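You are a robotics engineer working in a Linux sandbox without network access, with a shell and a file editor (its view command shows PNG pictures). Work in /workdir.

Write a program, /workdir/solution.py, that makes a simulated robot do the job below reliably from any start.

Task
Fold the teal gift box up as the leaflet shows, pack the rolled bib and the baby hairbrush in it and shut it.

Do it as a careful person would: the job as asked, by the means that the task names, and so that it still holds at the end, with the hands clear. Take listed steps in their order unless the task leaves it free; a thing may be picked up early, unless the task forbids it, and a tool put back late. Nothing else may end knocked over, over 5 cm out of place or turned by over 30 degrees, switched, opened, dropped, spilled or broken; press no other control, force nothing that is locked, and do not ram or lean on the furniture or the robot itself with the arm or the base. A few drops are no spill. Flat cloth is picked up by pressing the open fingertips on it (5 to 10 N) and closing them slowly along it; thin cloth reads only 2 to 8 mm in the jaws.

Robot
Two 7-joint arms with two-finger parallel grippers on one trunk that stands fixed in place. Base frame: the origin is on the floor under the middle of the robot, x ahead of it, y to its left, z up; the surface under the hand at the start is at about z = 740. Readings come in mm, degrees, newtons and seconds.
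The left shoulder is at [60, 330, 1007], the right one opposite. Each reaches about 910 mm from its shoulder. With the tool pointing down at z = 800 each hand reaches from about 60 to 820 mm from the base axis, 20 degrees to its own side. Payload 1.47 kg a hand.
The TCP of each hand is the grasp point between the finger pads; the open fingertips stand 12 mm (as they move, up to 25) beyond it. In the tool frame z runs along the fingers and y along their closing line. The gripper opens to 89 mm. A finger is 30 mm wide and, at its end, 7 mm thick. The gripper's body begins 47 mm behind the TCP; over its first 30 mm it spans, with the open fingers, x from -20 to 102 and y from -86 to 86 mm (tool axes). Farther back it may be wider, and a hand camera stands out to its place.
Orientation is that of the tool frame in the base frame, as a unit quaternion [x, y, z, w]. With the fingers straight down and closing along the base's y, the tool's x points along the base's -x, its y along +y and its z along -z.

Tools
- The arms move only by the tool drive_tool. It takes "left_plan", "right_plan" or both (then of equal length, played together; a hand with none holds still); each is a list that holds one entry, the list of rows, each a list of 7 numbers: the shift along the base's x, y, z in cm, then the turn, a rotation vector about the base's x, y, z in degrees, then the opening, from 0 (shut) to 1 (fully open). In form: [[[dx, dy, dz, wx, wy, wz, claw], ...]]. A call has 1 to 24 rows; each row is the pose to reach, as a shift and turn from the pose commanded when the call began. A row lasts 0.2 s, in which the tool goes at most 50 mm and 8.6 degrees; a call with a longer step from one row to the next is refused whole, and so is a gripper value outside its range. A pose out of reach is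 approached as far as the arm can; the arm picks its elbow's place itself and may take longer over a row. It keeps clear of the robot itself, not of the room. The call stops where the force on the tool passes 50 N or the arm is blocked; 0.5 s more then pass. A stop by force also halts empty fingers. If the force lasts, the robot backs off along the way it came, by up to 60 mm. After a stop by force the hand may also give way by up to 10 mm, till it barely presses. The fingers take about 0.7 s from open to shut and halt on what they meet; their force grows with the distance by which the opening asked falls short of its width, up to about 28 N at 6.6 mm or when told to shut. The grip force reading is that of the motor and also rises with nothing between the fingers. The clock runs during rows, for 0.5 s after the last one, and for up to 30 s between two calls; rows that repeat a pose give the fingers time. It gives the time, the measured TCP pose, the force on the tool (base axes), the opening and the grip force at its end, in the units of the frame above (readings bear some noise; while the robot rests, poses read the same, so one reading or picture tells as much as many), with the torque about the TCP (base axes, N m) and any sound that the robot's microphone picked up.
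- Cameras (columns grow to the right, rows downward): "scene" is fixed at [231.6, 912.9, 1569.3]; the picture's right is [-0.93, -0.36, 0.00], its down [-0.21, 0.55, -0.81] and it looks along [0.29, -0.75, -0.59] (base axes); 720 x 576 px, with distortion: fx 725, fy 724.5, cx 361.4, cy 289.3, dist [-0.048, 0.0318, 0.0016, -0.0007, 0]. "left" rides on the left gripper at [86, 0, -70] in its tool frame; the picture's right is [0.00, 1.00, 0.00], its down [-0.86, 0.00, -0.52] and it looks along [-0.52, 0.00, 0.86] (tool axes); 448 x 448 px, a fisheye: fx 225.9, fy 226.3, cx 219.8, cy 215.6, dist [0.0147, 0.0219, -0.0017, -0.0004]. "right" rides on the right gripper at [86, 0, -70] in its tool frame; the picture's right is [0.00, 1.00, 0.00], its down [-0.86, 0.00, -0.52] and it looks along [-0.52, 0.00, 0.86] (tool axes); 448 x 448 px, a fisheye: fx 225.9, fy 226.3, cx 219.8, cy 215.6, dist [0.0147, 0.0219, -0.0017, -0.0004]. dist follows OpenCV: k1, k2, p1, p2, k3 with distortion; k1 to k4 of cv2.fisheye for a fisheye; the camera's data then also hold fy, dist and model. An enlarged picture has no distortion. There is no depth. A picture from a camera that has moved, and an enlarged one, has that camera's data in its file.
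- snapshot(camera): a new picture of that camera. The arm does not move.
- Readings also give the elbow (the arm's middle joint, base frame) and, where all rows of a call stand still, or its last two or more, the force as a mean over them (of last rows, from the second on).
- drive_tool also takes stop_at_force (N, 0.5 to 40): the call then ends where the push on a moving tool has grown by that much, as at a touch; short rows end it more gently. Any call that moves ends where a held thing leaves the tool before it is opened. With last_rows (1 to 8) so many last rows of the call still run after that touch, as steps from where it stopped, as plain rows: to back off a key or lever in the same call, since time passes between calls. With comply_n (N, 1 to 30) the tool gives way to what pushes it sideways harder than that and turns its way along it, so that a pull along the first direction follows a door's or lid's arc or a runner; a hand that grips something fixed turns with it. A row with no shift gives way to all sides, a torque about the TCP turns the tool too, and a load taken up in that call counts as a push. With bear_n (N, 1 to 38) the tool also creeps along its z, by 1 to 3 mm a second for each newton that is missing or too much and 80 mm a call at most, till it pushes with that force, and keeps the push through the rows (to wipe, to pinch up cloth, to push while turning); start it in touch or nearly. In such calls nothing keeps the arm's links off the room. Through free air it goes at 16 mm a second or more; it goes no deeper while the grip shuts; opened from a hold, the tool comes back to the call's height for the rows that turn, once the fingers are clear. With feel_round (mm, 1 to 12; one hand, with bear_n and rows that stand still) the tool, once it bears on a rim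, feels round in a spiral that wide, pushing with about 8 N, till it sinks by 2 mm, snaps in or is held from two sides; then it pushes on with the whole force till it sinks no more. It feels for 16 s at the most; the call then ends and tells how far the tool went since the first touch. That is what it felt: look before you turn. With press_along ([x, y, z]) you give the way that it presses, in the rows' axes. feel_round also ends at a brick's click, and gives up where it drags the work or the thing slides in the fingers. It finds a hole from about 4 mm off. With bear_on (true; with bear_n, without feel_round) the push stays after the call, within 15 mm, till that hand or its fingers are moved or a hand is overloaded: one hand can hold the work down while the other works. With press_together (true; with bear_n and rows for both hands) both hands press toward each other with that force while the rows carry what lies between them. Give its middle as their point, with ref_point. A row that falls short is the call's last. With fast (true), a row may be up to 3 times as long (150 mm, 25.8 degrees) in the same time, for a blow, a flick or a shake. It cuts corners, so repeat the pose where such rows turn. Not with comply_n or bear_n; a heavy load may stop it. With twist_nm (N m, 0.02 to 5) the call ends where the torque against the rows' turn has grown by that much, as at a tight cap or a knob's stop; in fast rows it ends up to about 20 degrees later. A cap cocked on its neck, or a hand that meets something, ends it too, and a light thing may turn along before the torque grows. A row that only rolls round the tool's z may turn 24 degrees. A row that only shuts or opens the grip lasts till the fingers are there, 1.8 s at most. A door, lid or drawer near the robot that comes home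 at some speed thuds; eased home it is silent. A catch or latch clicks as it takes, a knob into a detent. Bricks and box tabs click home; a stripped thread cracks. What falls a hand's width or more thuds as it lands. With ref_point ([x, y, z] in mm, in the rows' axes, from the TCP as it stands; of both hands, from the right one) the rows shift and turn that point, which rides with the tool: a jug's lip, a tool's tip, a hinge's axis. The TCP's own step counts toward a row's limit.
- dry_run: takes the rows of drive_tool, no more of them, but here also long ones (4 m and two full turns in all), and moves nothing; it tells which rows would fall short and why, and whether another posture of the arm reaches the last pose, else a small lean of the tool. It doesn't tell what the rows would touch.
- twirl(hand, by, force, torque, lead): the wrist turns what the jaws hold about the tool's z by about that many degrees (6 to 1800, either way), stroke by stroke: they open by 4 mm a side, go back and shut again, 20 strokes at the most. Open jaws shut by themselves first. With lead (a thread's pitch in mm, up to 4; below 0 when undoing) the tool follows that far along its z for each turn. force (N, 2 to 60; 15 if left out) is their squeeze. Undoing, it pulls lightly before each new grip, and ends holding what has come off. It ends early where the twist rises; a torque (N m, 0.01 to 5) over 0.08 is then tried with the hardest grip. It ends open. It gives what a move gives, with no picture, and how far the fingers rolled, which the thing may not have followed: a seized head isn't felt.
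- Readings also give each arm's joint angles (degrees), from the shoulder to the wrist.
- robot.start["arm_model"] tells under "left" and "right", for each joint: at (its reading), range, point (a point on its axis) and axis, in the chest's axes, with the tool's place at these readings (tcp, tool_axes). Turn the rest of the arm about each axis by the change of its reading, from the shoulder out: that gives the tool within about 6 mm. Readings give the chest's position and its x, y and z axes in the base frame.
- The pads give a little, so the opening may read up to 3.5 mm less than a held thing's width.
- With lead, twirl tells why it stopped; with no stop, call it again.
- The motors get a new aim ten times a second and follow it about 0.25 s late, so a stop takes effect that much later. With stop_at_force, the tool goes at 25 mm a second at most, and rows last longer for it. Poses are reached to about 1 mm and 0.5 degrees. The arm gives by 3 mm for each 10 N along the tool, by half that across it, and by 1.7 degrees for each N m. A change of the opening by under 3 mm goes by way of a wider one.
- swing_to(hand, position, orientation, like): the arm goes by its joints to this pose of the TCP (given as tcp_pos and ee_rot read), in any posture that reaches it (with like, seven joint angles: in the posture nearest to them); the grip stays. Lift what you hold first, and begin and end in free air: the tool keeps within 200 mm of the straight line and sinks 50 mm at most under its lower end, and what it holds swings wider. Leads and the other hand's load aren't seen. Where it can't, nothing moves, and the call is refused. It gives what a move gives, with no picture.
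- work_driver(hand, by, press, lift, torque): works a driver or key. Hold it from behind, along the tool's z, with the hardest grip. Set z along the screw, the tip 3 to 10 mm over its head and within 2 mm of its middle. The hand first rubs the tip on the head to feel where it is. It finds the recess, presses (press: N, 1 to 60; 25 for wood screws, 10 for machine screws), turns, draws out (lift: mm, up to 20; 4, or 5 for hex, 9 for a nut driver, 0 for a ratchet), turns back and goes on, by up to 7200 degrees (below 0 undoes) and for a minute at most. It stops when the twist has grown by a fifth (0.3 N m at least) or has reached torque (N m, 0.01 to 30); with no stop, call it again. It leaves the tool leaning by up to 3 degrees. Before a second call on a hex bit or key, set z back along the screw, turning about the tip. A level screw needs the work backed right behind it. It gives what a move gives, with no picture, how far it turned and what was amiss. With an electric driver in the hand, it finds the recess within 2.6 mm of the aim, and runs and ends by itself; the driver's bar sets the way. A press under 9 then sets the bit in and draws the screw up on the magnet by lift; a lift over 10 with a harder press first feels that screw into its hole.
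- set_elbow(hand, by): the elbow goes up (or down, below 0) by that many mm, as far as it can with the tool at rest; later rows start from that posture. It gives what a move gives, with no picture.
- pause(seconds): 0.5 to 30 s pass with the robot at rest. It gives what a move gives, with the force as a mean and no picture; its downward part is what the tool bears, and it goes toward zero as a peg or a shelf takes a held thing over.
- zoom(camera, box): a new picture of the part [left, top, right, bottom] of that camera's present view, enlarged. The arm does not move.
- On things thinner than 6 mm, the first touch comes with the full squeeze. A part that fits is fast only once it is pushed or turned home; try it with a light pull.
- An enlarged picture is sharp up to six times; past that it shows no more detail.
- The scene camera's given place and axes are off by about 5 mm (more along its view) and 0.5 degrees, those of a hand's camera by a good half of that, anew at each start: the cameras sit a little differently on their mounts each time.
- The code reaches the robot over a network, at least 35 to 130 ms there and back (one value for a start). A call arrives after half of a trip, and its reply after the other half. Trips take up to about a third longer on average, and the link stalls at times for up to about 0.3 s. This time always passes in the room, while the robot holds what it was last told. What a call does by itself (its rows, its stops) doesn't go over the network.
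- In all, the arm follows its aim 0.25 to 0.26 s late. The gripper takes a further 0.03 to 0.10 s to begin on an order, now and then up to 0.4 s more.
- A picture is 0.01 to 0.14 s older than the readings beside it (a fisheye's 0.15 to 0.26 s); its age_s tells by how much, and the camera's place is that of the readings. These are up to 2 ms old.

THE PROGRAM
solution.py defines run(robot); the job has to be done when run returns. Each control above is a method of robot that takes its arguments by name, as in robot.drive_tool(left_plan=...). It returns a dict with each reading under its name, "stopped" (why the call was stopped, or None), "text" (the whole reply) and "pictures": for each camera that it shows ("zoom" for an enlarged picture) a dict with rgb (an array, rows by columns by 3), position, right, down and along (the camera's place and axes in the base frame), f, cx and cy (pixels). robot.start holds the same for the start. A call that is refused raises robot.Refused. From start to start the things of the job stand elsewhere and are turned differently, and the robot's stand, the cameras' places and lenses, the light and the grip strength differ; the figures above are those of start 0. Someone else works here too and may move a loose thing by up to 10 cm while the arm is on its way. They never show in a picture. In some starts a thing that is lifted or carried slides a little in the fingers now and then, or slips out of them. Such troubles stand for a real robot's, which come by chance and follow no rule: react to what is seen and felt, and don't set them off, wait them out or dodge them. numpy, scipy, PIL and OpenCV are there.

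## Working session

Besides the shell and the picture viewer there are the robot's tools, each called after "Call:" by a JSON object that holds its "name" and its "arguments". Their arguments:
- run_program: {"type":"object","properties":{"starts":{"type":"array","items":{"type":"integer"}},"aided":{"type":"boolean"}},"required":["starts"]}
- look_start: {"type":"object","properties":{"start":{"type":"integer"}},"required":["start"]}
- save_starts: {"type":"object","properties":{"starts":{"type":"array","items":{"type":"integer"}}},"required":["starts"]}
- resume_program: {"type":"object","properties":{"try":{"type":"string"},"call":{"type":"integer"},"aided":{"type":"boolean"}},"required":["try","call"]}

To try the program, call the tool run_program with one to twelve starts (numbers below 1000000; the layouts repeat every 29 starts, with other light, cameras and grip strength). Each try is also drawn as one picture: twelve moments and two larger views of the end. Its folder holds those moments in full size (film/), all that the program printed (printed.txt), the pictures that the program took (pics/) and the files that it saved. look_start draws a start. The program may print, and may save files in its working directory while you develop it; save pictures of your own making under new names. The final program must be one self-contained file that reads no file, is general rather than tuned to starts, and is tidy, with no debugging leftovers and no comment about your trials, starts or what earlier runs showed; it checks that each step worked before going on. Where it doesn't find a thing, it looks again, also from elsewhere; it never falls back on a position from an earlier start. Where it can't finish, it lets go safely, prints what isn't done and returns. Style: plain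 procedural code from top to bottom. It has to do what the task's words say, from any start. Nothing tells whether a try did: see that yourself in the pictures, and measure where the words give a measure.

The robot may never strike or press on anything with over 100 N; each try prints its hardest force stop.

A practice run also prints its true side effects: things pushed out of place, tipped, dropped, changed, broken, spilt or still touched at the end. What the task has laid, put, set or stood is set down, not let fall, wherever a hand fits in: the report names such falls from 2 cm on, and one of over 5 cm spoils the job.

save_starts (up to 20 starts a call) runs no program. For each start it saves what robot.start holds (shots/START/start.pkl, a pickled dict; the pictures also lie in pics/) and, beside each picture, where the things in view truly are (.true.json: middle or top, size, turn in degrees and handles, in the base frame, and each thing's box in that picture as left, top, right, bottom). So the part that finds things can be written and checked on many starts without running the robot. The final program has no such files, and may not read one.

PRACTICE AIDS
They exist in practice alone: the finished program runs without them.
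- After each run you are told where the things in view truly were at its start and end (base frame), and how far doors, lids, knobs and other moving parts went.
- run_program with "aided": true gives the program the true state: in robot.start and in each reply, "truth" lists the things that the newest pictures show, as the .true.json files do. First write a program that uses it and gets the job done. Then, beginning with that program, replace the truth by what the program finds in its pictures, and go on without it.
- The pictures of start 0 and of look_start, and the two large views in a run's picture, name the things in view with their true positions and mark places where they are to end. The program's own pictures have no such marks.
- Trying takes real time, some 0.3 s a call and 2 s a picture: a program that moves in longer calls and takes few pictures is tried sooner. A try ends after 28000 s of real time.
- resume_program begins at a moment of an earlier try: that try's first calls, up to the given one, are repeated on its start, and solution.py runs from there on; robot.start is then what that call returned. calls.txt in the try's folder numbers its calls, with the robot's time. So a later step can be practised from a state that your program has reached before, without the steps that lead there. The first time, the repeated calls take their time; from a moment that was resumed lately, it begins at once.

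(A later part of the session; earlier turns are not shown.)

```bash
cd /workdir; cat src/p1.py
```

```text
"""Fold the teal gift box, pack the rolled bib and the baby hairbrush in it and shut it.

Lengths are in mm, angles in degrees, forces in N. Most places are given in the box's
frame: its origin is on the table under the middle of the base, x points away from the
robot and y toward the lid. S.F is the hand at the front wall's end of the blank and S.L
the hand at the lid's end. One hand pins the card to the table while the other folds.
"""
import re
from collections import namedtuple
from types import SimpleNamespace

import cv2
import numpy as np
from scipy.optimize import least_squares
from scipy.spatial.transform import Rotation

HANDS = ("left", "right")
SIDEWAYS = {"left": 1, "right": -1}
X, Y, Z = np.eye(3)
FULL_OPENING = 88.6
REACH = 712          # from the shoulder to the spot under the wrist
WRIST = 271          # from the fingertips to the wrist
HOVER = 110          # the hand's height for a look at a thing
CARRY = 68           # a carried thing's height, just over the box's walls
SURE = .75           # the agreement with a picture from which a thing counts as found
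LIKELY = .7          # the same for a thing that has fallen
GRIPS = {"bib": (0, 47), "brush": (-18, 16)}   # where along its length a thing is held, its width there
JOINT_GIVE = np.array([.83, .83, .87, 1.25, 1.2, 1.2, 1.2]) * 1e-6   # rad per N mm

Pose = namedtuple("Pose", "at turn opening")
S = SimpleNamespace()    # what the program knows at the moment


class Hitch(Exception):
    """A move or a step did not go as planned."""


def sin(a):
    return np.sin(np.radians(a))


def cos(a):
    return np.cos(np.radians(a))


def tan(a):
    return np.tan(np.radians(a))


def vec(*a):
    return np.array(a, float)


def unit(v):
    return v / np.linalg.norm(v, axis=-1, keepdims=True)


# ---------------------------------------------------------------- frames and poses

def box_axes(place):
    """The box frame's axes as columns, for a place (x, y, heading)."""
    c, s = cos(place[2]), sin(place[2])
    return np.array([[c, -s * S.side, 0], [s, c * S.side, 0], [0, 0, 1]])


def to_base(p, place=None):
    place = S.place if place is None else place
    return np.asarray(p, float) @ box_axes(place).T + (place[0], place[1], S.table)


def to_box(p, place=None):
    place = S.place if place is None else place
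    return (np.asarray(p, float) - (place[0], place[1], S.table)) @ box_axes(place)


def finger_length(opening):
    """How far the fingertips stand beyond the TCP."""
    return np.sqrt(55 ** 2 - (opening / 2 - 8.6) ** 2) - 30


def base_pose(tip, along, camera, opening=0):
    """Fingertips at tip, pointing along, the camera toward camera; all in the base frame."""
    z = unit(vec(*along))
    x = unit(camera - z * (camera @ z))
    turn = Rotation.from_matrix(np.column_stack([x, np.cross(z, x), z]))
    return Pose(tip - z * finger_length(opening), turn, opening)


def pose(tip, along, camera, opening=0):
    """As base_pose, in the box frame."""
    axes = box_axes(S.place)
    return base_pose(to_base(tip), axes @ along, axes @ camera, opening)


def lifted(target, height):
    return target._replace(at=target.at + Z * height)


def lean(toward, angle):
    """The fingers' direction when the hand leans from upright toward a side."""
    return -Z * cos(angle) - toward * sin(angle)


def finger(p, toward, angle=25):
    """Shut fingers over p, leaning to the camera's side, their lowest corner at p's height."""
    return pose(vec(*p) + Z * 14 * sin(angle), lean(toward, angle), toward)


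def outward(hand):
    """The box frame's direction toward this hand's own side."""
    return Y if hand == S.L else -Y


def other(hand):
    return HANDS[hand == "left"]


def shoulder(hand):
    chest = np.array(S.robot.start["chest axes"]).T
    return S.robot.start["chest position"] + chest @ S.robot.start["arm_model"][hand]["point"][0]


def reach_short(hand, wrists):
    """By how much the spots under the wrist lie out of the arm's reach."""
    return np.linalg.norm((wrists - shoulder(hand))[..., :2], axis=-1) - REACH


def reachable(hand, target):
    """The pose, leaning toward the shoulder as far as it has to for the arm to reach it."""
    for _ in range(20):
        arm = target.at - target.turn.apply(Z * (WRIST - 25)) - shoulder(hand)
        if np.linalg.norm(arm) < REACH + 3:
            break
        target = target._replace(turn=Rotation.from_rotvec(unit(np.cross(arm, Z)) * .035) * target.turn)
    return target


def measured(hand):
    return Pose(vec(*S.last[hand + "_tcp_pos"]), Rotation.from_quat(S.last[hand + "_ee_rot"]),
                S.aim[hand].opening)


def width(hand):
    return S.last[hand + "_grip_width"]


def fingertip(hand):
    now = measured(hand)
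    return to_box(now.at + now.turn.apply(Z * finger_length(min(width(hand), FULL_OPENING))))


def force(hand):
    return vec(*S.last[hand + "_force"]) @ box_axes(S.place)


def pins(hand):
    return bool(S.pin and S.pin.pose and S.pin.hand == hand)


def bears(hand):
    return hand + "_still pressing with" in S.last


def loaded(hand, target, load):
    """The pose to ask for so that the yielding arm stands at target with load on its fingertips."""
    model = S.robot.start["arm_model"][hand]
    turn, shift, points, axes = np.eye(3), np.zeros(3), [], []
    changes = np.radians(np.subtract(S.last[hand + "_joint angles"], model["at"]))
    for axis, point, change in zip(np.array(model["axis"]), np.array(model["point"]), changes):
        points.append(turn @ point + shift)
        axes.append(turn @ axis)
        step = Rotation.from_rotvec(unit(axis) * change).as_matrix()
        shift = shift + turn @ (point - step @ point)
        turn = turn @ step
    z = turn @ model["tool_axes"][2]
    jacobian = np.cross(axes, turn @ model["tcp"] + shift + 24 * z - points).T
    give = jacobian * JOINT_GIVE @ jacobian.T + .18 * np.eye(3) + .09 * np.outer(z, z)
    return target._replace(at=target.at - give @ box_axes(S.place) @ load)


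# ---------------------------------------------------------------- moving

def rows_through(start, targets, step, turn_step):
    rows = []
    for end in targets:
        turn = (end.turn * start.turn.inv()).as_rotvec()
        count = int(max(1, np.ceil(np.linalg.norm(end.at - start.at) / step - 1e-6),
                        np.ceil(np.degrees(np.linalg.norm(turn)) / turn_step - 1e-6)))
        steps = list(range(1, count + 1))
        if (start.at - end.at)[2] / count > 20 and end.at[2] < S.table + 50:   # ease down to the table
            steps[-1:] = count - .45, count - .15, count
        rows += [Pose(start.at + (end.at - start.at) * t, Rotation.from_rotvec(turn * t) * start.turn,
                      end.opening) for t in np.divide(steps, count)]
        start = end
    return rows


def drive(rows, options):
    """One call of drive_tool; gives the number of rows done."""
    plans = {}
    for hand, poses in rows.items():
        aim = S.aim[hand]
        plans[hand + "_plan"] = [[[*map(float, (p.at - aim.at) / 10),
                                   *map(float, (p.turn * aim.turn.inv()).as_rotvec(degrees=True)),
                                   float(min(1, p.opening / FULL_OPENING))] for p in poses]]
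    S.last = S.robot.drive_tool(**plans, **options)
    S.clicks += S.last["text"].count("click")
    short = re.findall(r"(left|right) hand out of reach.*?row (\d+).*?short by ([\d.]+) mm and ([\d.]+)",
                       S.last["text"])
    ended = re.findall(r"stopped in row (\d+)", S.last["text"]) + [s[1] for s in short]
    done = min([len(p) for p in rows.values()] + [max(1, int(n)) for n in ended])
    for hand, poses in rows.items():
        S.aim[hand] = poses[done - 1]
    for hand, _, shift, turn in short:
        S.aim[hand] = loaded(hand, measured(hand), force(hand))
    if S.last["stopped"]:
        S.aim.update({hand: measured(hand) for hand in HANDS if not bears(hand)})
    if any(float(shift) > 5 or float(turn) > 3 for _, _, shift, turn in short):
        raise Hitch("an arm could not reach")
    return done


def move(targets, step=45, turn_step=8, hold=0, free=False, **options):
    """Take the hands through their poses together. free: they end in the air, so that the
    measured poses can stand in for the asked ones. Gives True if stop_at_force ended it.
    A stop makes both hands give way; after a harmless one both take up their work again."""
    paths = {hand: [path] if isinstance(path, Pose) else path for hand, path in targets.items()}
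    rows = {hand: rows_through(S.aim[hand], paths.get(hand, [S.aim[hand]]), step, turn_step)
            for hand in HANDS}
    driven, stops = list(paths), 0
    while rows["left"]:
        count = max(map(len, rows.values())) + hold
        rows, hold = {hand: r + r[-1:] * (count - len(r)) for hand, r in rows.items()}, 0
        done = drive({hand: rows[hand][:24] for hand in driven}, options)
        stop = S.last["stopped"]
        if stop:
            lost_touch = "left the tool" in stop
            if "stop_at_force" in options and not lost_touch:
                return True
            if S.held or not lost_touch or stops == 4:
                raise Hitch("a hand was " + stop)
            driven = [hand for hand in HANDS if hand in paths or not bears(hand)]
            done, stops = done - 1, stops + 1
        rows = {hand: rows_through(S.aim[hand], r[done:], 48, 8.4) for hand, r in rows.items()}
    if free:
        S.aim.update({hand: measured(hand) for hand in paths if not pins(hand)})
    return False


def swing(hand, target, posture):
    S.last = S.robot.swing_to(hand=hand, position=[float(v) for v in target.at],
                              orientation=[float(v) for v in target.turn.as_quat()],
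                              like=[float(v) for v in posture])
    S.aim[hand] = measured(hand)
    if S.last["stopped"]:
        raise Hitch("a swing was stopped: " + S.last["stopped"])


def wait(seconds):
    S.last = S.robot.pause(seconds=seconds)
    S.clicks += S.last["text"].count("click")


def begin(robot):
    S.robot, S.last, S.clicks = robot, robot.start, 0
    S.table, S.side, S.place, S.bench = 740.0, 1, vec(0, 0, 0), None
    S.F, S.L = "right", "left"
    S.pin, S.held, S.locked = None, None, False
    S.folds, S.things, S.fallen = {}, {}, {}
    S.mounts = {hand: np.zeros(6) for hand in HANDS}
    S.aim = {hand: Pose(None, None, FULL_OPENING) for hand in HANDS}
    S.aim = {hand: measured(hand) for hand in HANDS}
```

```bash
cd /workdir; mv src/e.py tmp/e_droptest_blob.py; echo > src/e.py; cat src/p2.py
```

```text
# ---------------------------------------------------------------- the shapes of the things

END = {-1: "near", 1: "far"}
Panel = namedtuple("Panel", "parent hinge outward outline")


def blank_panels():
    """The flat blank: each panel's parent, a point of its hinge, its direction and its outline."""
    def whole(*half):
        return list(half) + [(-x, y) for x, y in half[::-1]]

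    panels = {
        "base": Panel(None, (0, 0), Y, whole((96.5, -76.5), (96.5, 76.5))),
        "front wall": Panel("base", (0, -76.5), -Y, whole((98, -76.5), (98, -129.5))),
        "wall top": Panel("front wall", (0, -129.5), -Y, whole((96, -129.5), (96, -136.5))),
        "inner wall": Panel("wall top", (0, -136.5), -Y, whole((94, -136.5), (91, -186.5))),
        "back wall": Panel("base", (0, 76.5), Y, whole((97, 76.5), (97, 129.5))),
        "lid": Panel("back wall", (0, 129.5), Y, whole((92, 129.5), (92, 272.5))),
        "flap": Panel("lid", (0, 272.5), Y, whole((87, 272.5), (76, 317.5)))}
    for sx, end in END.items():
        def half(*outline, sy=1):
            return [(sx * x, sy * y) for x, y in outline]

        ear = (99, 73.4), (147.5, 73.4), (147.5, 112), (138, 133), (99, 133)
        panels[end + " side"] = Panel("base", (sx * 96.5, 0), sx * X,
                                      half((96.5, -73.5), (149.5, -73.5), (149.5, 73.5), (96.5, 73.5)))
        panels[end + " front ear"] = Panel(end + " side", (0, -73.4), -Y, half(*ear, sy=-1))
        panels[end + " back ear"] = Panel(end + " side", (0, 73.4), Y, half(*ear))
        panels[end + " tab"] = Panel("inner wall", (0, -186.5), -Y,
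                                     half((36, -180), (70, -180), (70, -189.5), (36, -189.5)))
        panels[end + " wing"] = Panel("lid", (sx * 92, 0), sx * X, half(
            (92, 135), (108, 141), (120, 154), (131, 171), (137, 187), (137, 249), (92, 265)))
    return panels


PANELS = blank_panels()

# Areas on the table as oblongs: (half length along x, lowest y, highest y).
BLANK_AREA = [(150, -133, 133), (137, 0, 260), (96, -190, 318)]
WORK_AREA = BLANK_AREA + [(186, -30, 30), (172, 190, 240), (28, -216, 348)]
BOX_AREA = [(98, -78, 78)]
THING_AREA = [(68, -23, 23)]


def folded(folds):
    """Each panel's mid-plane corners and normal in the box frame, for the hinge angles in folds."""
    motions, faces = {None: (np.eye(3), np.zeros(3))}, {}
    for name, panel in PANELS.items():
        turn, shift = motions[panel.parent]
        if folds.get(name):
            hinge = vec(*panel.hinge, 1.5)
            fold = Rotation.from_rotvec(np.cross(panel.outward, Z) * np.radians(folds[name])).as_matrix()
            turn, shift = turn @ fold, shift + turn @ (hinge - fold @ hinge)
        motions[name] = turn, shift
        faces[name] = np.array([(*p, 1.5) for p in panel.outline]) @ turn.T + shift, turn[:, 2]
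    return faces


def grid(*ranges):
    return np.stack(np.meshgrid(*ranges, indexing="ij"), -1).reshape(-1, len(ranges)).astype(float)


def spread(reach, step):
    return np.arange(-round(reach / step), round(reach / step) + 1) * step


def panel_points(folds):
    """Points spread evenly over all panels."""
    points = []
    for corners, _ in folded(folds).values():
        a, b, c, d = corners[[0, len(corners) // 2 - 1, -2, -1]]
        counts = np.round(np.linalg.norm([b - a, d - a], axis=1) / 22)
        shares = grid(*[(np.arange(n) + .5) / n for n in counts])
        points += [(a + (b - a) * u) * (1 - v) + (d + (c - d) * u) * v for u, v in shares]
    return np.array(points)


def rim(half_length, half_width, z, x=0, squareness=1):
    """Points round an oval, or with a small squareness a rounded oblong."""
    a = np.arange(5, 360, 10)
    u, v = (np.sign(f(a)) * abs(f(a)) ** squareness for f in (cos, sin))
    return np.column_stack([x + half_length * u, half_width * v, z + 0 * a])


# What the pictures show at points on and round each thing: (points, colour, weight).
# Their x is the long axis; the brush's points toward its head.
LOOKS = {
    "bib": [(grid([-58, -48, -38, -30, 30, 38, 48, 58], [-15, 0, 15], [17]), "yellow", 2),
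            (grid(spread(16, 8), [-16, 16], [17]), "wood", .5),
            (rim(76, 33, 12, squareness=.3), "plain", 1.5)],
    "brush": [(grid(np.arange(-65, -6, 4), [-5, 0, 5], [10]), "wood", 2),
              (rim(34, 18.5, 7, x=31), "wood", .5),
              (rim(33, 17, 7, x=31), "head", .5),
              (np.r_[grid(31 + spread(25, 5), spread(6, 6), [25]), grid(31 + spread(12, 4), [-12, 12], [25])],
               "tufts", 1.3),
              (np.r_[grid(np.arange(-72, -12, 5), [-14, 14], [8]), grid([-72], spread(8, 2), [8])], "plain", 1),
              (np.r_[grid(np.arange(-80, -12, 5), [-28, 28], [5]), rim(55, 42, 5, x=31)[np.r_[0:12, 24:36]]],
               "bare", 2.2)]}
# The same for a thing that has fallen and may have any side up: its outline as it faces the camera.
FALLEN_LOOKS = {
    "bib": [(grid([-56, -48, -38, -30, 30, 38, 48, 56], [-9, 0, 9]), "yellow", 2),
            (grid(spread(16, 8), [-9, 9]), "wood", .5),
            (rim(78, 33, 0, squareness=.3), "plain", 1.5)],
    "brush": [(grid(np.arange(-68, -6, 4), [-3, 0, 3]), "wood", 2),
              (np.r_[grid(33 + spread(33, 3), spread(6, 3)), grid(33 + spread(15, 3), [-16, -12, 12, 16])],
               "head", 2),
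              (grid(np.arange(-72, -6, 5), [-15, 15]), "plain", 1),
              (grid([-76, -73, 75, 79], spread(6, 2)), "plain", .8),
              (np.r_[grid(np.arange(-62, -16, 3), [-15, 15]), rim(52, 42, 0, x=31)[np.r_[0:12, 24:36], :2]],
               "bare", 1)]}
# The slopes and heights at which it may rest.
FLAT = (0, 0)
RESTS = [FLAT, (0, 27), (0, 54)] + [(sign * slope, 0) for slope in (13, 23, 31, 40, 50) for sign in (1, -1)]


# ---------------------------------------------------------------- pictures

def ramp(value, low, high):
    return np.clip((value - low) / (high - low), 0, 1)


def camera(view, mount=None):
    """The camera's place and its axes as rows, corrected for how it sits on its mount."""
    mount = S.mounts[view.hand] if mount is None else mount
    return (view.eye + mount[:3] @ view.axes,
            Rotation.from_rotvec(mount[3:], degrees=True).as_matrix() @ view.axes)


def bent(angle, k):
    square = angle * angle
    return angle * (1 + square * (k[0] + square * (k[1] + square * (k[2] + square * k[3]))))


def pixel_rays(view, pixels):
    """Unit rays of pixels (column, row), in the camera's axes."""
    flat = (pixels - view.centre) / view.focal
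    radius = np.linalg.norm(flat, axis=-1, keepdims=True) + 1e-9
    angle = radius.copy()
    for _ in range(8):
        angle *= radius / bent(angle, view.dist)
    return np.concatenate([flat / radius * np.sin(angle), np.cos(angle)], -1)


def read_at(view, image, points):
    """The image's values where points of the base frame are seen; 0 outside the picture."""
    eye, axes = camera(view)
    p = ((points - eye) @ axes.T).astype(np.float32).reshape(-1, points.shape[-2], 3)
    radius = np.hypot(p[..., 0], p[..., 1]) + 1e-6
    scale = bent(np.minimum(np.arctan2(radius, p[..., 2]), 1.5), view.dist) / radius
    u, v = ((p[..., i] * scale * view.focal[i] + view.centre[i]).astype(np.float32) for i in (0, 1))
    return cv2.remap(image, u, v, cv2.INTER_LINEAR)


def clear_pixels(view, rays, other_arm):
    """The pixels that neither the lens's rim, the own gripper's body nor the other arm covers."""
    clear = rays[..., 2] > cos(63)
    clear[int(.76 * len(clear)):] = False
    for centre, radius in other_arm:
        toward = view.axes @ (centre - view.eye)
        clear &= rays @ toward < np.sqrt(max(0, toward @ toward - radius ** 2))
    return clear


def arm_balls(hand, readings):
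    """Balls that cover an arm from the gripper's body to the elbow."""
    tcp, elbow = vec(*readings[hand + "_tcp_pos"]), vec(*readings[hand + "_elbow"])
    x, _, z = Rotation.from_quat(readings[hand + "_ee_rot"]).as_matrix().T
    wrist = tcp - z * (WRIST - 25)
    return ([(tcp - z * back, 55) for back in range(80, WRIST, 30)] + [(tcp - z * 85 + x * 70, 42)]
            + [(wrist + (elbow - wrist) * t, 62) for t in np.linspace(0, 1, 10)])


def make_view(hand, picture, readings):
    """A picture with its camera and, for each colour, a map: 1 for it, -1 against it, 0 unknown."""
    view = SimpleNamespace(hand=hand, eye=vec(*picture["position"]), dist=picture["dist"],
                           axes=np.array([picture[k] for k in ("right", "down", "along")], float),
                           focal=vec(picture["f"], picture["fy"]), centre=vec(picture["cx"], picture["cy"]))
    rgb = cv2.GaussianBlur(picture["rgb"].astype(np.float32), (0, 0), .7)
    height = len(rgb)
    grey_body = np.median(rgb[int(.84 * height):int(.95 * height), int(.3 * height):int(.7 * height)], (0, 1))
    r, g, b = (rgb * grey_body.mean() / grey_body).transpose(2, 0, 1)
    rays = pixel_rays(view, np.indices(r.shape)[::-1].transpose(1, 2, 0).astype(float))
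    clear = clear_pixels(view, rays, arm_balls(other(hand), readings))
    teal = ramp((g - r) / (g + r + 30), .08, .18) * ramp((g - b) / (g + b + 30), -.14, -.08)
    light, warmth = rgb.mean(2), (r - b) / (r + b + 20)
    lightest = clear & (light >= np.percentile(light[clear], 90))
    light_share = light / np.median(light[lightest])
    warm = ramp(warmth - np.clip(np.median(warmth[lightest]), .02, .08), .05, .1) * ramp(light_share, .15, .25)
    yellow = warm * ramp((g - b) / (abs(r - b) + 10), .58, .68)
    bright = ramp(light_share, .42, .56) * (1 - teal) * (1 - warm)
    _, patches, sizes, _ = cv2.connectedComponentsWithStats((bright > .05).astype(np.uint8))
    ground = bright * (sizes[patches, cv2.CC_STAT_AREA] > 1500)   # without the print on the lid
    contrast = np.hypot(*np.gradient(np.log(b + 40)))
    busy = cv2.GaussianBlur(contrast, (0, 0), 1.2)
    tufts = ramp(busy, .005, .014) * ramp(light_share, .25, .4) * (1 - warm) * (1 - teal)
    maps = {"teal": teal - ground, "yellow": 2 * yellow - warm - bright - teal,
            "wood": warm - 2 * yellow - bright - teal, "tufts": 2 * tufts - 1, "head": 2 * (warm + tufts) - 1,
            "bare": 2 * (bright * ramp(busy, .03, .012) + teal + yellow) - 1,
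            "plain": bright + teal - warm, "warm": warm, "clear": 1,
            "beige": ramp((3 * r - 2 * b) / np.median((3 * r - 2 * b)[lightest]), .5, 1),
            "contrast": contrast}
    view.maps = {name: (image * clear).astype(np.float32) for name, image in maps.items()}
    view.outline = pixel_rays(view, outline_pixels((g + b) / 2 - r, teal * clear, ground * clear))
    known = np.zeros_like(clear)
    known[::3, ::3] = abs(view.maps["teal"][::3, ::3]) > .8
    view.rays, view.is_teal = rays[known], view.maps["teal"][known] > 0
    return view


def outline_pixels(signal, teal, bright):
    """Where teal meets something light, to a fraction of a pixel."""
    block = np.ones((7, 7), np.uint8)
    high, low = cv2.dilate(signal, block), cv2.erode(signal, block)
    inside = (signal > (high + low) / 2).astype(np.uint8)
    border = inside > cv2.erode(inside, cv2.getStructuringElement(cv2.MORPH_CROSS, (3, 3)))
    for shown in (teal, bright):
        border &= cv2.dilate((shown > .9).astype(np.uint8), block[:5, :5]) > 0
    slope = np.stack(np.gradient(signal)[::-1], -1)[border]
    shift = ((high + low) / 2 - signal)[border, None] * slope / ((slope ** 2).sum(1, keepdims=True) + 1e-6)
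    return (np.argwhere(border)[:, ::-1] + shift)[np.linalg.norm(shift, axis=1) < 1.5]


def look(hand):
    return make_view(hand, S.robot.snapshot(camera=hand)["pictures"][hand], S.last)


def top_view(view, name, xs, ys, z=0):
    """One of the view's maps laid out on the table: a row for each x, a column for each y."""
    return read_at(view, view.maps[name], grid(xs, ys, [S.table + z]).reshape(len(xs), len(ys), 3))


# ---------------------------------------------------------------- finding things

def placed(points, places, side):
    """Points of a thing's own frame in the base frame, a row for each place (x, y, heading)."""
    c, s = cos(places[:, 2:]), sin(places[:, 2:])
    x, y, z = np.transpose(points) * vec(1, side, 1)[:, None]
    return np.stack([places[:, :1] + c * x - s * y, places[:, 1:2] + s * x + c * y, S.table + z + 0 * c], -1)


def agreement(views, looks, places, put):
    """For each place, how well the pictures show the thing there, from -1 to 1.
    put(points, places, view) takes the thing's points to the base frame."""
    if len(places) > 20000:
        return np.concatenate([agreement(views, looks, part, put) for part in np.array_split(places, 2)])
    total = sum(weight * read_at(view, view.maps[colour], put(points, places, view)).mean(1)
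                for points, colour, weight in looks for view in views)
    return total / len(views) / sum(weight for _, _, weight in looks)


def best_place(views, looks, places, step, put):
    """The best of the places, refined on finer and finer grids, and its agreement."""
    for kept, share in ((50, .33), (20, .16), (1, .1), (1, .05)):
        best = places[np.argsort(-agreement(views, looks, places, put))[:kept], None]
        places = (best + grid(*[spread(1 if kept > 1 else 2, 1)] * 3) * step * share).reshape(-1, 3)
    scores = agreement(views, looks, places, put)
    return places[scores >= scores.max() - .003].mean(0), scores.max()


def underside(rest, x):
    """The point under a thing at x along it, in its own frame, for its slope and height."""
    slope, height = rest
    return vec(x * cos(slope), 0, x * sin(slope) + 71 * abs(sin(slope)) + height)


def find_thing(name, views, near, rest):
    """The best place for the bib or the brush, and how well the views show it there.
    rest: how it rests if it has fallen, else None."""
    def put(points, places, view):
        if not rest:
            return placed(points, places, 1)
        middle, ahead = (placed([underside(rest, x) + Z * 15], places, 1) for x in (0, 1))
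        across = unit(np.cross(ahead - middle, middle - view.eye))
        return middle + points[:, :1] * (ahead - middle) + points[:, 1:2] * across

    xs, ys = np.arange(250, 1050, 4), np.arange(-700, 700, 4)
    warm = np.max([top_view(view, "warm", xs, ys, underside(rest or FLAT, 0)[2] + 10) for view in views], 0)
    seeds = grid(xs[::3], ys[::3])[cv2.dilate(warm, np.ones((5, 5)))[::3, ::3].ravel() > .7]
    if near is not None:
        seeds = seeds[np.linalg.norm(seeds - near[:2], axis=1) < 170]
    if rest:
        seeds = seeds[np.linalg.norm(seeds[:, None] - S.clutter[:, :2], axis=2).min(1, initial=99) > 30]
    if not len(seeds):
        return None, 0
    places = np.array([(*seed, heading) for seed in seeds for heading in range(0, 360, 12)])
    return best_place(views, (FALLEN_LOOKS if rest else LOOKS)[name], places, vec(12, 12, 12), put)


def see_thing(name, views, near=None):
    """Note where a thing is; False if no view shows it."""
    known = S.fallen.get(name)
    for rest in (None, FLAT) if known == FLAT else (known,):
        place, score = max((find_thing(name, [view], near, rest) for view in views), key=lambda found: found[1])
        if score > (LIKELY if rest else SURE):
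            S.things[name] = place
            return True
    return False


def see_fallen(name, views):
    """Views from two sides tell how a thing rests that has fallen by the box."""
    found = {rest: find_thing(name, views, S.things[name], rest) for rest in RESTS}
    rest = max(RESTS, key=lambda rest: found[rest][1] - .04 * (rest != FLAT))
    S.fallen[name] = FLAT
    if found[rest][1] > LIKELY:
        S.fallen[name], S.things[name] = rest, found[rest][0]


def beyond_outline(view, rays, place, faces, mount=None):
    """How far rays of the camera pass outside the box's outline, in pixels."""
    eye, axes = camera(view, mount)
    eye = to_box(eye, place)
    corners = np.array([np.resize(c, (8, 3)) if len(c) == 4 else np.r_[c, c[[0] * (8 - len(c))]]
                        for c, _ in faces.values()]) - eye
    normals = np.array([normal for _, normal in faces.values()])[:, None]
    corners -= 1.5 * normals * np.sign((corners * normals).sum(2, keepdims=True))
    planes = np.cross(corners, np.roll(corners, -1, 1))
    planes = np.where(planes.any(2, keepdims=True), planes, planes[:, :1])
    planes = -unit(planes) * np.sign((planes * corners.mean(1, keepdims=True)).sum(2, keepdims=True))
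    middles = unit(corners.mean(1))
    spans = np.arccos((unit(corners) * middles[:, None]).sum(2).min(1, keepdims=True))
    rays = (rays @ axes @ box_axes(place)).T
    past_corners = (np.cos(spans) - middles @ rays) / np.sin(spans)
    return np.maximum((planes @ rays).max(1), past_corners).min(0) * view.focal[0]


def fit_box(views, loose=(), calibrate=False):
    """Refine the box's place, the angles of the loose panels and, on request, the cameras'
    mounts, so that its outline matches the pictures. Gives the number of pixels that match."""
    first = np.r_[S.place, [S.folds.get(name, 0) for name in loose], [-.5] * len(views)]
    doubt = np.r_[30, 30, 10, [6] * len(loose), [.3] * len(views)]
    if calibrate:
        first, doubt = np.r_[first, np.zeros(12)], np.r_[doubt, [3, 3, 3, .3, .3, .3] * 2]

    def unpack(p):
        mounts = dict(zip(HANDS, p[-12:].reshape(2, 6))) if calibrate else S.mounts
        return p[:3], {**S.folds, **dict(zip(loose, p[3:]))}, mounts

    def misses(p, rays):
        place, folds, mounts = unpack(p)
        faces = folded(folds)
        return [beyond_outline(view, r, place, faces, mounts[view.hand]) - bloom
                for view, r, bloom in zip(views, rays, p[3 + len(loose):])]

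    p = first
    for reach in (8, 4, 2, 1.2):
        near = [view.outline[abs(miss) < reach][::2]
                for view, miss in zip(views, misses(p, [view.outline for view in views]))]
        p = least_squares(lambda q: np.r_[np.concatenate(misses(q, near)) / reach, (q - first) / doubt],
                          p, x_scale=doubt, loss="soft_l1", max_nfev=6).x
    S.place, S.folds, S.mounts = unpack(p)
    return sum(2 * len(rays) for rays in near)


def mismatch(view, folds):
    """Counts of pixels: light ones inside the box's outline, teal ones outside it, and all inside."""
    beyond = beyond_outline(view, view.rays, S.place, folded(folds))
    return ramp(-beyond[~view.is_teal], 1, 3).sum(), ramp(beyond[view.is_teal], 0, 2).sum(), np.sum(beyond < 0)


def misfit(views, changes):
    return sum(sum(mismatch(view, {**S.folds, **changes})[:2]) for view in views)


def box_fits(views):
    return all(light < 10 + .035 * area for light, _, area in (mismatch(view, S.folds) for view in views))


def see_box(views, *moved):
    """Update the box's place and the angles of the moved panels."""
    settled = ("ear", "top", "inner") + ("side", "front") * S.locked
    loose = [name for name, angle in S.folds.items() if angle and not set(name.split()) & set(settled)]
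    place, folds = S.place, dict(S.folds)
    for lost in (False, True):
        if lost:
            nearby = grid(spread(140, 20), spread(140, 20), spread(90, 10))
            S.folds = folds
            S.place = search_box(views, place + nearby, vec(20, 20, 10))
        for name in moved:
            S.folds[name] = min(range(0, 111, 5), key=lambda angle: misfit(views, {name: angle})
                                + abs(angle - S.folds.get(name, 0)) / 10)
        if fit_box(views, sorted({*loose, *moved})) > 80 and box_fits(views):
            return
    raise Hitch("the box does not look as it should")


def search_box(views, places, step):
    looks = [(panel_points(S.folds), "teal", 1)]
    return best_place(views, looks, places, step, lambda points, at, _: placed(points, at, S.side))[0]


def find_blank(views):
    """Find the flat blank anywhere on the table and name the hands after its ends."""
    xs, ys = np.arange(200, 1000, 8), np.arange(-600, 600, 8)
    teal = sum(top_view(view, "teal", xs, ys) for view in views)
    middle = grid(xs, ys)[np.argmax(cv2.blur(np.clip(teal, -1, 1), (25, 25)))]
    places = grid(middle[0] + spread(150, 25), middle[1] + spread(200, 25), np.arange(0, 360, 10))
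    S.side, S.folds = 1, {}
    S.place = search_box(views, places, vec(25, 25, 10))
    if cos(S.place[2]) < 0:
        S.side, S.place[2] = -1, S.place[2] - 180
    S.place[2] = (S.place[2] + 180) % 360 - 180
    S.F, S.L = HANDS[::-S.side]


def find_edge(views):
    """The table's near edge as (x at y = 0, slope)."""
    ys = S.place[1] + spread(300, 10)
    lines = grid(np.arange(230, S.place[0]), spread(.1, .005))
    points = np.stack(np.broadcast_arrays(lines[:, :1] + lines[:, 1:] * ys, ys, S.table), -1)
    steps = 0
    for view in views:
        outer, inner = ({name: read_at(view, view.maps[name], points + X * by)
                         for name in ("beige", "teal", "clear")} for by in (-3, 3))
        seen = np.minimum(outer["clear"], inner["clear"]) * (np.maximum(outer["teal"], inner["teal"]) < .2)
        steps = steps + ((inner["beige"] - outer["beige"]) * (seen > .99)).sum(1)
    return lines[np.argmax(steps)]


def find_clutter(views):
    """Points of the table where two views show something else than the blank and the things."""
    xs, ys = np.arange(230, 1000, 5), np.arange(-650, 650, 5)
    points = grid(xs, ys, [S.table])
    marks = np.array([cv2.dilate(top_view(view, "contrast", xs, ys), np.ones((3, 3))) > .05 for view in views])
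    plain = np.array([top_view(view, "plain", xs, ys) > .9 for view in views]) & ~marks
    marked = (marks.sum(0) >= 2) & (marks.sum(0) > plain.sum(0))
    marked |= np.all([np.maximum(top_view(view, "beige", xs, ys), top_view(view, "teal", xs, ys)) < .3
                      for view in views], 0)
    marked = cv2.morphologyEx(marked.astype(np.uint8), cv2.MORPH_OPEN, np.ones((2, 2))) > 0
    marked[1::2] = marked[:, 1::2] = False
    points = points[marked.ravel()]
    keep = (past_edge(points) > 20) & (gap(points, S.place[None], BLANK_AREA)[0] > 20)
    for place in S.things.values():
        keep &= gap(points, place[None], THING_AREA)[0] > 25
    return points[keep]


def past_edge(points):
    """How far points of the base frame lie beyond the table's near edge."""
    return points[..., 0] - S.edge[0] - S.edge[1] * points[..., 1]


def gap(points, places, area):
    """How far the points lie outside an area of oblongs, a row for each place of that area."""
    c, s = cos(places[:, 2:]), sin(places[:, 2:])
    dx, dy = points[:, 0] - places[:, :1], points[:, 1] - places[:, 1:2]
    x, y = abs(c * dx + s * dy), (c * dy - s * dx) * S.side
    return np.min([np.maximum(x - half, np.maximum(low - y, y - high)) for half, low, high in area], 0)
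```

```bash
cd /workdir; cat src/p3.py
```

```text
# ---------------------------------------------------------------- looking over the table

def way_over(hand, target):
    """The poses on the way to target, high enough to pass over the box.
    A wide turn of the wrist goes by way of the camera facing ahead."""
    start = S.aim[hand]
    points = to_base(np.vstack([corners for corners, _ in folded(S.folds).values()] + [panel_points(S.folds)]))
    apart = np.linalg.norm((points[:, None] - np.linspace(start.at, target.at, 20))[..., :2], axis=2)
    height = points[apart.min(1) < 110, 2].max(initial=S.table) + 36
    way = [lifted(end, max(0, height - end.at[2])) for end in (start, target)]
    if (target.turn * start.turn.inv()).magnitude() > np.radians(120):
        way.insert(1, base_pose(Z, -Z, X, target.opening)._replace(at=(way[0].at + way[1].at) / 2))
    return [reachable(hand, p) for p in way + [target]]


def travel(targets):
    """Go to poses in the air; a hand that draws back to its own side goes first."""
    def draws_back(hand):
        start, end = (p.at - p.turn.apply(Z * WRIST) for p in (S.aim[hand], targets[hand]))
        return (end - start)[1] * SIDEWAYS[hand] > 0

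    first = [hand for hand in targets if draws_back(hand)]
    for hands in (first, [hand for hand in targets if hand not in first]):
        if hands:
            move({hand: way_over(hand, targets[hand]) for hand in hands}, hold=1, free=True)


def note_things(views):
    for name in LOOKS:
        see_thing(name, views)


def search_table(name):
    """Look for a thing from several places all over the table."""
    if name in S.fallen:
        S.fallen[name] = FLAT
    for x, y, tilt in ((520, 130, 0), (470, 420, 0), (740, 450, 25), (740, 200, 25)):
        travel({hand: base_pose(vec(x, y * SIDEWAYS[hand], S.table + 240), lean(-X, tilt), X)
                for hand in HANDS})
        if see_thing(name, [look(hand) for hand in HANDS]):
            return
    raise Hitch(f"the {name} is nowhere to be seen")


def survey():
    """Find everything. Seeing the blank from opposite sides also shows how the cameras sit."""
    move({hand: S.aim[hand]._replace(at=vec(460, 250 * SIDEWAYS[hand], S.table + 290), opening=0)
          for hand in HANDS}, free=True)
    views = []
    for x, toward, tilt, roll in ((540, -X, 22, -160), (560, X, 0, 15)):
        for hand in HANDS:
            swing(hand, base_pose(vec(x, 210 * SIDEWAYS[hand], S.table + 260), lean(toward, tilt), toward),
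                  [15, 15, 0, 100, 0, 80, roll])
        wait(.5)
        views += [look(hand) for hand in HANDS]
    find_blank(views)
    fit_box(views, calibrate=True)
    if fit_box(views, calibrate=True) < 800 or not box_fits(views):
        S.mounts = {hand: np.zeros(6) for hand in HANDS}
        raise Hitch("the flat blank was not seen clearly")
    S.edge = find_edge(views)
    note_things(views)
    for name in LOOKS:
        if name not in S.things:
            search_table(name)
    S.clutter = find_clutter(views)


def overview():
    """Pictures of the whole box from both hands."""
    x, y, _ = to_base((0, 65, 0))
    travel({hand: base_pose(vec(np.clip(x, 430, 560), y + 130 * sy, S.table + 250), lean(Y * sy, 12), Y * sy)
            for hand, sy in SIDEWAYS.items()})
    return [look(hand) for hand in HANDS]


# ---------------------------------------------------------------- carrying the bib and the brush

def outside(name, area):
    """How far a thing's middle lies outside an area round the box."""
    return gap(S.things[name][None], S.place[None], area)[0, 0]


def grip_point(name):
    """Where the fingertips go by a thing, in its own frame: clear of a raised head and of the box's ears."""
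    place, rest = S.things[name], S.fallen.get(name, FLAT)
    x = GRIPS[name][0] - max(0, rest[0]) / 2
    if name == "bib" and outside(name, BOX_AREA) < 0:
        x = np.clip((S.place - place) @ vec(cos(place[2]), sin(place[2]), 0), -25, 25)
    x, _, z = underside(rest, x)
    return vec(x, 0, max(0, z - 8))


def grasp_pose(name, hand):
    """The open hand round a thing, and by how much it has to lean to reach there."""
    place, thickness = S.things[name], GRIPS[name][1]
    axis = vec(cos(place[2]), sin(place[2]), 0)
    spot = placed([grip_point(name)], place[None], 1)[0, 0]
    axis *= np.sign(axis @ (spot - shoulder(hand)))
    leans = grid(np.arange(0, 46, 3), spread(24, 3))
    for ahead, aside in sorted(leans, key=lambda a: a[0] + 2.5 * abs(a[1])):
        along = unit(-Z + axis * tan(ahead) + np.cross(Z, axis) * tan(aside))
        if reach_short(hand, spot - along * WRIST) < 0:
            tip = spot + Z * (1.5 + 15 * sin(ahead) + (thickness / 2 + 7) * abs(sin(aside)))
            return base_pose(tip, along, axis, thickness)._replace(opening=thickness + 24), ahead + abs(aside)
    raise Hitch(f"the {name} lies out of reach")


def nearer_hand(place):
    return min(HANDS, key=lambda hand: reach_short(hand, vec(*place[:2], 0)))


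def hover_over(name):
    """Bring the nearer hand over a thing and look till it is right above it."""
    for _ in range(5):
        place = S.things[name]
        hand = nearer_hand(place)
        aside = SIDEWAYS[other(hand)]
        y = aside * max(300, aside * place[1] + 320, aside * S.place[1] + 280)
        travel({other(hand): base_pose(vec(500, y, S.table + 240), lean(Y * aside, 12), Y * aside),
                hand: lifted(grasp_pose(name, hand)[0], HOVER)})
        if not see_thing(name, [look(hand)], place):
            search_table(name)
        elif np.linalg.norm((S.things[name] - place)[:2]) < 15:
            return hand
    raise Hitch(f"the {name} could not be made out")


def pick(name):
    """Take hold of a thing where it lies; gives the hand."""
    hand = hover_over(name)
    for _ in range(3):
        place = S.things[name]
        travel({hand: lifted(grasp_pose(name, hand)[0], 70)})
        if not see_thing(name, [look(hand)], place):
            raise Hitch(f"the {name} is no longer under the hand")
        if np.linalg.norm((S.things[name] - place)[:2]) < 8:
            break
    floor = 3 * (outside(name, BOX_AREA if S.locked else BLANK_AREA) < 0)
    grasp = lifted(grasp_pose(name, hand)[0], floor)
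    if move({hand: [lifted(grasp, 60), grasp]}, step=15, stop_at_force=8):
        if measured(hand).at[2] > grasp.at[2] + 5 + min(30, grip_point(name)[2]):
            raise Hitch(f"a finger met something beside the {name}")
        move({hand: lifted(measured(hand), 2)})
    around = S.aim[hand]
    move({hand: around._replace(opening=0)}, hold=3)
    if not .5 < width(hand) / GRIPS[name][1] < (2.6 if name in S.fallen else 1.4):
        move({hand: around}, hold=2)
        raise Hitch(f"the {name} is not between the fingers")
    height = floor + grip_point(name)[2] + (around.at - grasp.at)[2]
    S.held = SimpleNamespace(name=name, hand=hand, origin=S.aim[hand], height=height)
    return hand


def set_down(target):
    """Lower the held thing onto target and let go. False if something is in its way.
    A thing that is held aslant turns level in the fingers as it is pressed down."""
    hand, name = S.held.hand, S.held.name
    move({hand: way_over(hand, lifted(target, CARRY + S.held.height))}, step=35, free=True)
    if move({hand: lifted(target, -1)}, step=15, stop_at_force=16 if name in S.fallen else 6):
        if measured(hand).at[2] > target.at[2] + 20 + S.held.height / 3:
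            return False
    S.held = None
    move({hand: S.aim[hand]._replace(opening=max(width(hand), GRIPS[name][1]) + 16)}, hold=3, free=True)
    move({hand: reachable(hand, lifted(S.aim[hand], HOVER))}, hold=1, free=True)
    return True


def carry(name, goal, floor=0):
    """Move a thing to a goal (x, y, heading of its long axis either way) and look at it there."""
    hand = pick(name)
    place, grasp = S.things[name], S.held.origin
    axis = vec(cos(place[2]), sin(place[2]), 0)
    ahead = vec(cos(goal[2]), sin(goal[2]), 0) @ (vec(*goal[:2], 0) - shoulder(hand))
    change = goal[2] - place[2] + 180 * (ahead * (axis @ grasp.turn.apply(X)) < 0)
    turn = Rotation.from_rotvec(Z * change, degrees=True)
    at = vec(*goal[:2], floor - S.held.height) + turn.apply(grasp.at - vec(*place[:2], 0))
    target = Pose(at, turn * grasp.turn, 0)
    move({hand: lifted(grasp, 12)}, step=6)
    move({hand: lifted(grasp, CARRY)}, step=20)
    if width(hand) < .5 * GRIPS[name][1]:
        raise Hitch(f"the {name} slipped out")
    if not set_down(target):
        raise Hitch(f"the {name} met something on its way down")
    S.things[name] = vec(*goal[:2], place[2] + change)
    if name in S.fallen:
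        S.fallen[name] = FLAT
    if not see_thing(name, [look(hand)], S.things[name]):
        S.fallen[name] = FLAT
        raise Hitch(f"the {name} is not where it was put")


def free_spot(name, box_places):
    """A clear place near the thing, in easy reach and away from the box at all these places."""
    start = S.things[name]
    spots = grid(np.arange(300, 740, 20), start[1] + spread(300, 20), [0, -45, 45])
    outlines = placed(rim(72, 45, 0, squareness=.3), spots, 1)
    points = outlines.reshape(-1, 3)
    room = np.minimum(gap(points, box_places, WORK_AREA).min(0), past_edge(points))
    for place in [place for thing, place in S.things.items() if thing != name]:
        room = np.minimum(room, gap(points, place[None], THING_AREA)[0])
    room = np.minimum(room.reshape(len(spots), -1).min(1), gap(S.clutter, spots, THING_AREA).min(1, initial=99) - 15)
    far = reach_short(nearer_hand(start), spots) + 20
    cost = (np.linalg.norm(spots[:, :2] - start[:2], axis=1) + abs(spots[:, 2]) / 3
            + 3 * np.maximum(0, 20 - room) + 1000 * ((room < 0) | (far > 0)))
    if cost.min() > 1000:
        raise Hitch(f"there is no free spot for the {name}")
    return spots[np.argmin(cost)]


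def bring_near(name):
    """Move a thing that only a leaning hand reaches to where an upright one can take it."""
    if grasp_pose(name, nearer_hand(S.things[name]))[1] > 15:
        carry(name, free_spot(name, S.place[None]))


# ---------------------------------------------------------------- a place to work

def way_to(places):
    """The places that the blank passes when it is slid to these."""
    return [S.place + (places - S.place) * t for t in (.25, .5, .75, 1)]


def in_the_way(points, places):
    """How deep points lie in the blank's way to each place, or in the fingers' way there."""
    gaps = [gap(points, passed, BLANK_AREA) for passed in way_to(places)[:-1]] + [gap(points, places, WORK_AREA)]
    return np.maximum(0, 6 - np.min(gaps, 0).min(1, initial=99))


def awkwardness(places, margin):
    """By how many mm each place fails to suit the folding, with a margin for error."""
    wrists = {S.F: [(172, -93, 0), (135, -213, 0), (0, -205, 0), (0, 85, 0)],
              S.L: [(135, 213, 0), (160, 308, 0), (0, 435, 0), (0, 10, 0)]}
    faults = [reach_short(hand, placed(spots, places, S.side)) for hand, spots in wrists.items()]
    lifted_edges = past_edge(placed([(-149.5, -6, 0), (-137, 215, 0)], places, S.side))
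    faults.append(np.minimum(lifted_edges + 8, 16 - lifted_edges))
    faults.append(-past_edge(placed([(-80, -130, 0), (-80, 270, 0)], places, S.side)))
    faults.append(2 * abs(places[:, 2:]) - 32)
    return np.maximum(0, np.hstack(faults) + margin).sum(1)


def choose_place():
    """Where to fold the box, and the things that have to make way for it."""
    places = np.r_[S.place[None], grid(np.arange(400, 640, 6), spread(230, 10), spread(12, 4))]
    stays = np.arange(len(places)) == 0
    cost = (30 * awkwardness(places, np.where(stays, 0, 7)[:, None]) + 3 * abs(places[:, 2])
            + np.maximum(0, 460 - places[:, 0]) + 80 * ~stays
            + np.linalg.norm((places - S.place) * (1, 1, 3), axis=1) / 2)
    best = np.argsort(cost)[:1500]
    places, cost = places[best], cost[best]
    near = gap(S.clutter, places[::50], WORK_AREA).min(0) < 100
    cost += 25 * in_the_way(S.clutter[near], places)
    blocking = {name: in_the_way(placed(rim(68, 23, 0, squareness=.3), place[None], 1)[0], places)
                + in_the_way(placed(rim(74, 29, 0, squareness=.3), place[None], 1)[0], places) * ~stays[best]
                for name, place in S.things.items()}
    choice = np.argmin(cost + 150 * sum(depth > 0 for depth in blocking.values()))
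    return places[choice], [name for name, depth in blocking.items() if depth[choice] > 0]


def slide_blank(goal, push=12):
    """Slide the flat blank to goal under a fingertip of each hand."""
    count = int(np.linalg.norm((goal - S.place) * (1, 1, 5)) / 6) + 3
    way = S.place + (goal - S.place) * np.linspace(0, 1, count)[:, None]
    spots = {}
    for hand, end, ys in ((S.F, -158, (-100, -30)), (S.L, 285, (225, 160, 100))):
        options = np.r_[[(0, end, 3)], grid([0, 65, -65], ys, [3])]
        faults = np.maximum(20 - past_edge(placed(options, way, S.side)),
                            reach_short(hand, placed(options + 93 * outward(hand), way, S.side))).max(0)
        merit = abs(options[:, 1]) - abs(options[:, 0]) / 3 - 50 * np.maximum(0, faults)
        spots[hand] = options[np.argmax(merit)]

    def touching(hand):
        return finger(spots[hand], outward(hand), 20)

    travel({hand: lifted(touching(hand), 80) for hand in HANDS})
    see_box([look(hand) for hand in HANDS])
    if np.linalg.norm(S.place - way[0]) > 10:
        return
    move({hand: lifted(touching(hand), 5) for hand in HANDS}, free=True)
    move({hand: [touching(hand), loaded(hand, touching(hand), Z * push)] for hand in HANDS}, step=5)
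    paths = {hand: [] for hand in HANDS}
    for place in way[1:]:
        before = {hand: touching(hand).at for hand in HANDS}
        S.place = place
        for hand in HANDS:
            heading = unit(touching(hand).at - before[hand] + 1e-6) @ box_axes(place)
            paths[hand].append(loaded(hand, touching(hand), push * (Z - .37 * heading)))
    move({hand: paths[hand] + [loaded(hand, touching(hand), Z * push)] for hand in HANDS})
    move({hand: [touching(hand), lifted(touching(hand), 70)] for hand in HANDS}, free=True)


def arrange():
    """Bring the blank to where both hands can work all round it."""
    for _ in range(7):
        views = overview()
        see_box(views)
        note_things(views)
        goal, blocking = choose_place()
        if blocking:
            carry(blocking[0], free_spot(blocking[0], np.vstack([S.place] + way_to(goal))))
        elif np.allclose(goal, S.place):
            for name in LOOKS:
                bring_near(name)
            S.bench = goal
            return
        else:
            slide_blank(goal)
    raise Hitch("the blank does not stay in a good place")


# ---------------------------------------------------------------- pinning the card

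def lookout(hand, y):
    """The pose from which a hand looks down on the box while the other one works at y."""
    return pose(vec(0, y, 220) + outward(hand) * 75, lean(outward(hand), 12), outward(hand))


def inspect(*moved):
    """Look at the pinned box with the free hand."""
    hand = other(S.pin.hand)
    travel({hand: lookout(hand, S.pin.point[1])})
    see_box([look(hand)], *moved)


def pinning(load=(0, 0, 0)):
    return loaded(S.pin.hand, S.pin.pose, vec(*load) + Z * S.pin.push)


def unpin():
    if S.pin:
        hand, target, S.pin = S.pin.hand, S.pin.pose, None
        move({hand: [target, lifted(target, 80)]}, step=20, free=True)


def pin(hand, point, push=25):
    """Press the card onto the table at a point, unless that hand does so already."""
    if S.pin and (S.pin.hand, S.pin.point) == (hand, point):
        return
    unpin()
    S.pin = SimpleNamespace(hand=hand, point=point, push=push, pose=None)
    travel({other(hand): lookout(other(hand), point[1]),
            hand: lifted(finger(point, outward(hand)), 110 - point[2])})
    inspect()
    if np.linalg.norm(S.place - S.bench) > 30 and (S.locked or "wall top" not in S.folds):
        S.pin = None
        if S.locked:
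            turn_box(0)
        else:
            arrange()
        return pin(hand, point, push)
    target = finger(point, outward(hand))
    move({hand: [lifted(target, 70 - point[2] / 2), lifted(target, 5)]}, free=True)
    S.pin.pose = target
    move({hand: [target, pinning()]}, step=6, hold=1)
    inspect()
    if np.linalg.norm(finger(point, outward(hand)).at - S.pin.pose.at) > 8 or force(hand)[2] < push / 2:
        raise Hitch("the finger does not pin the card where it should")
```

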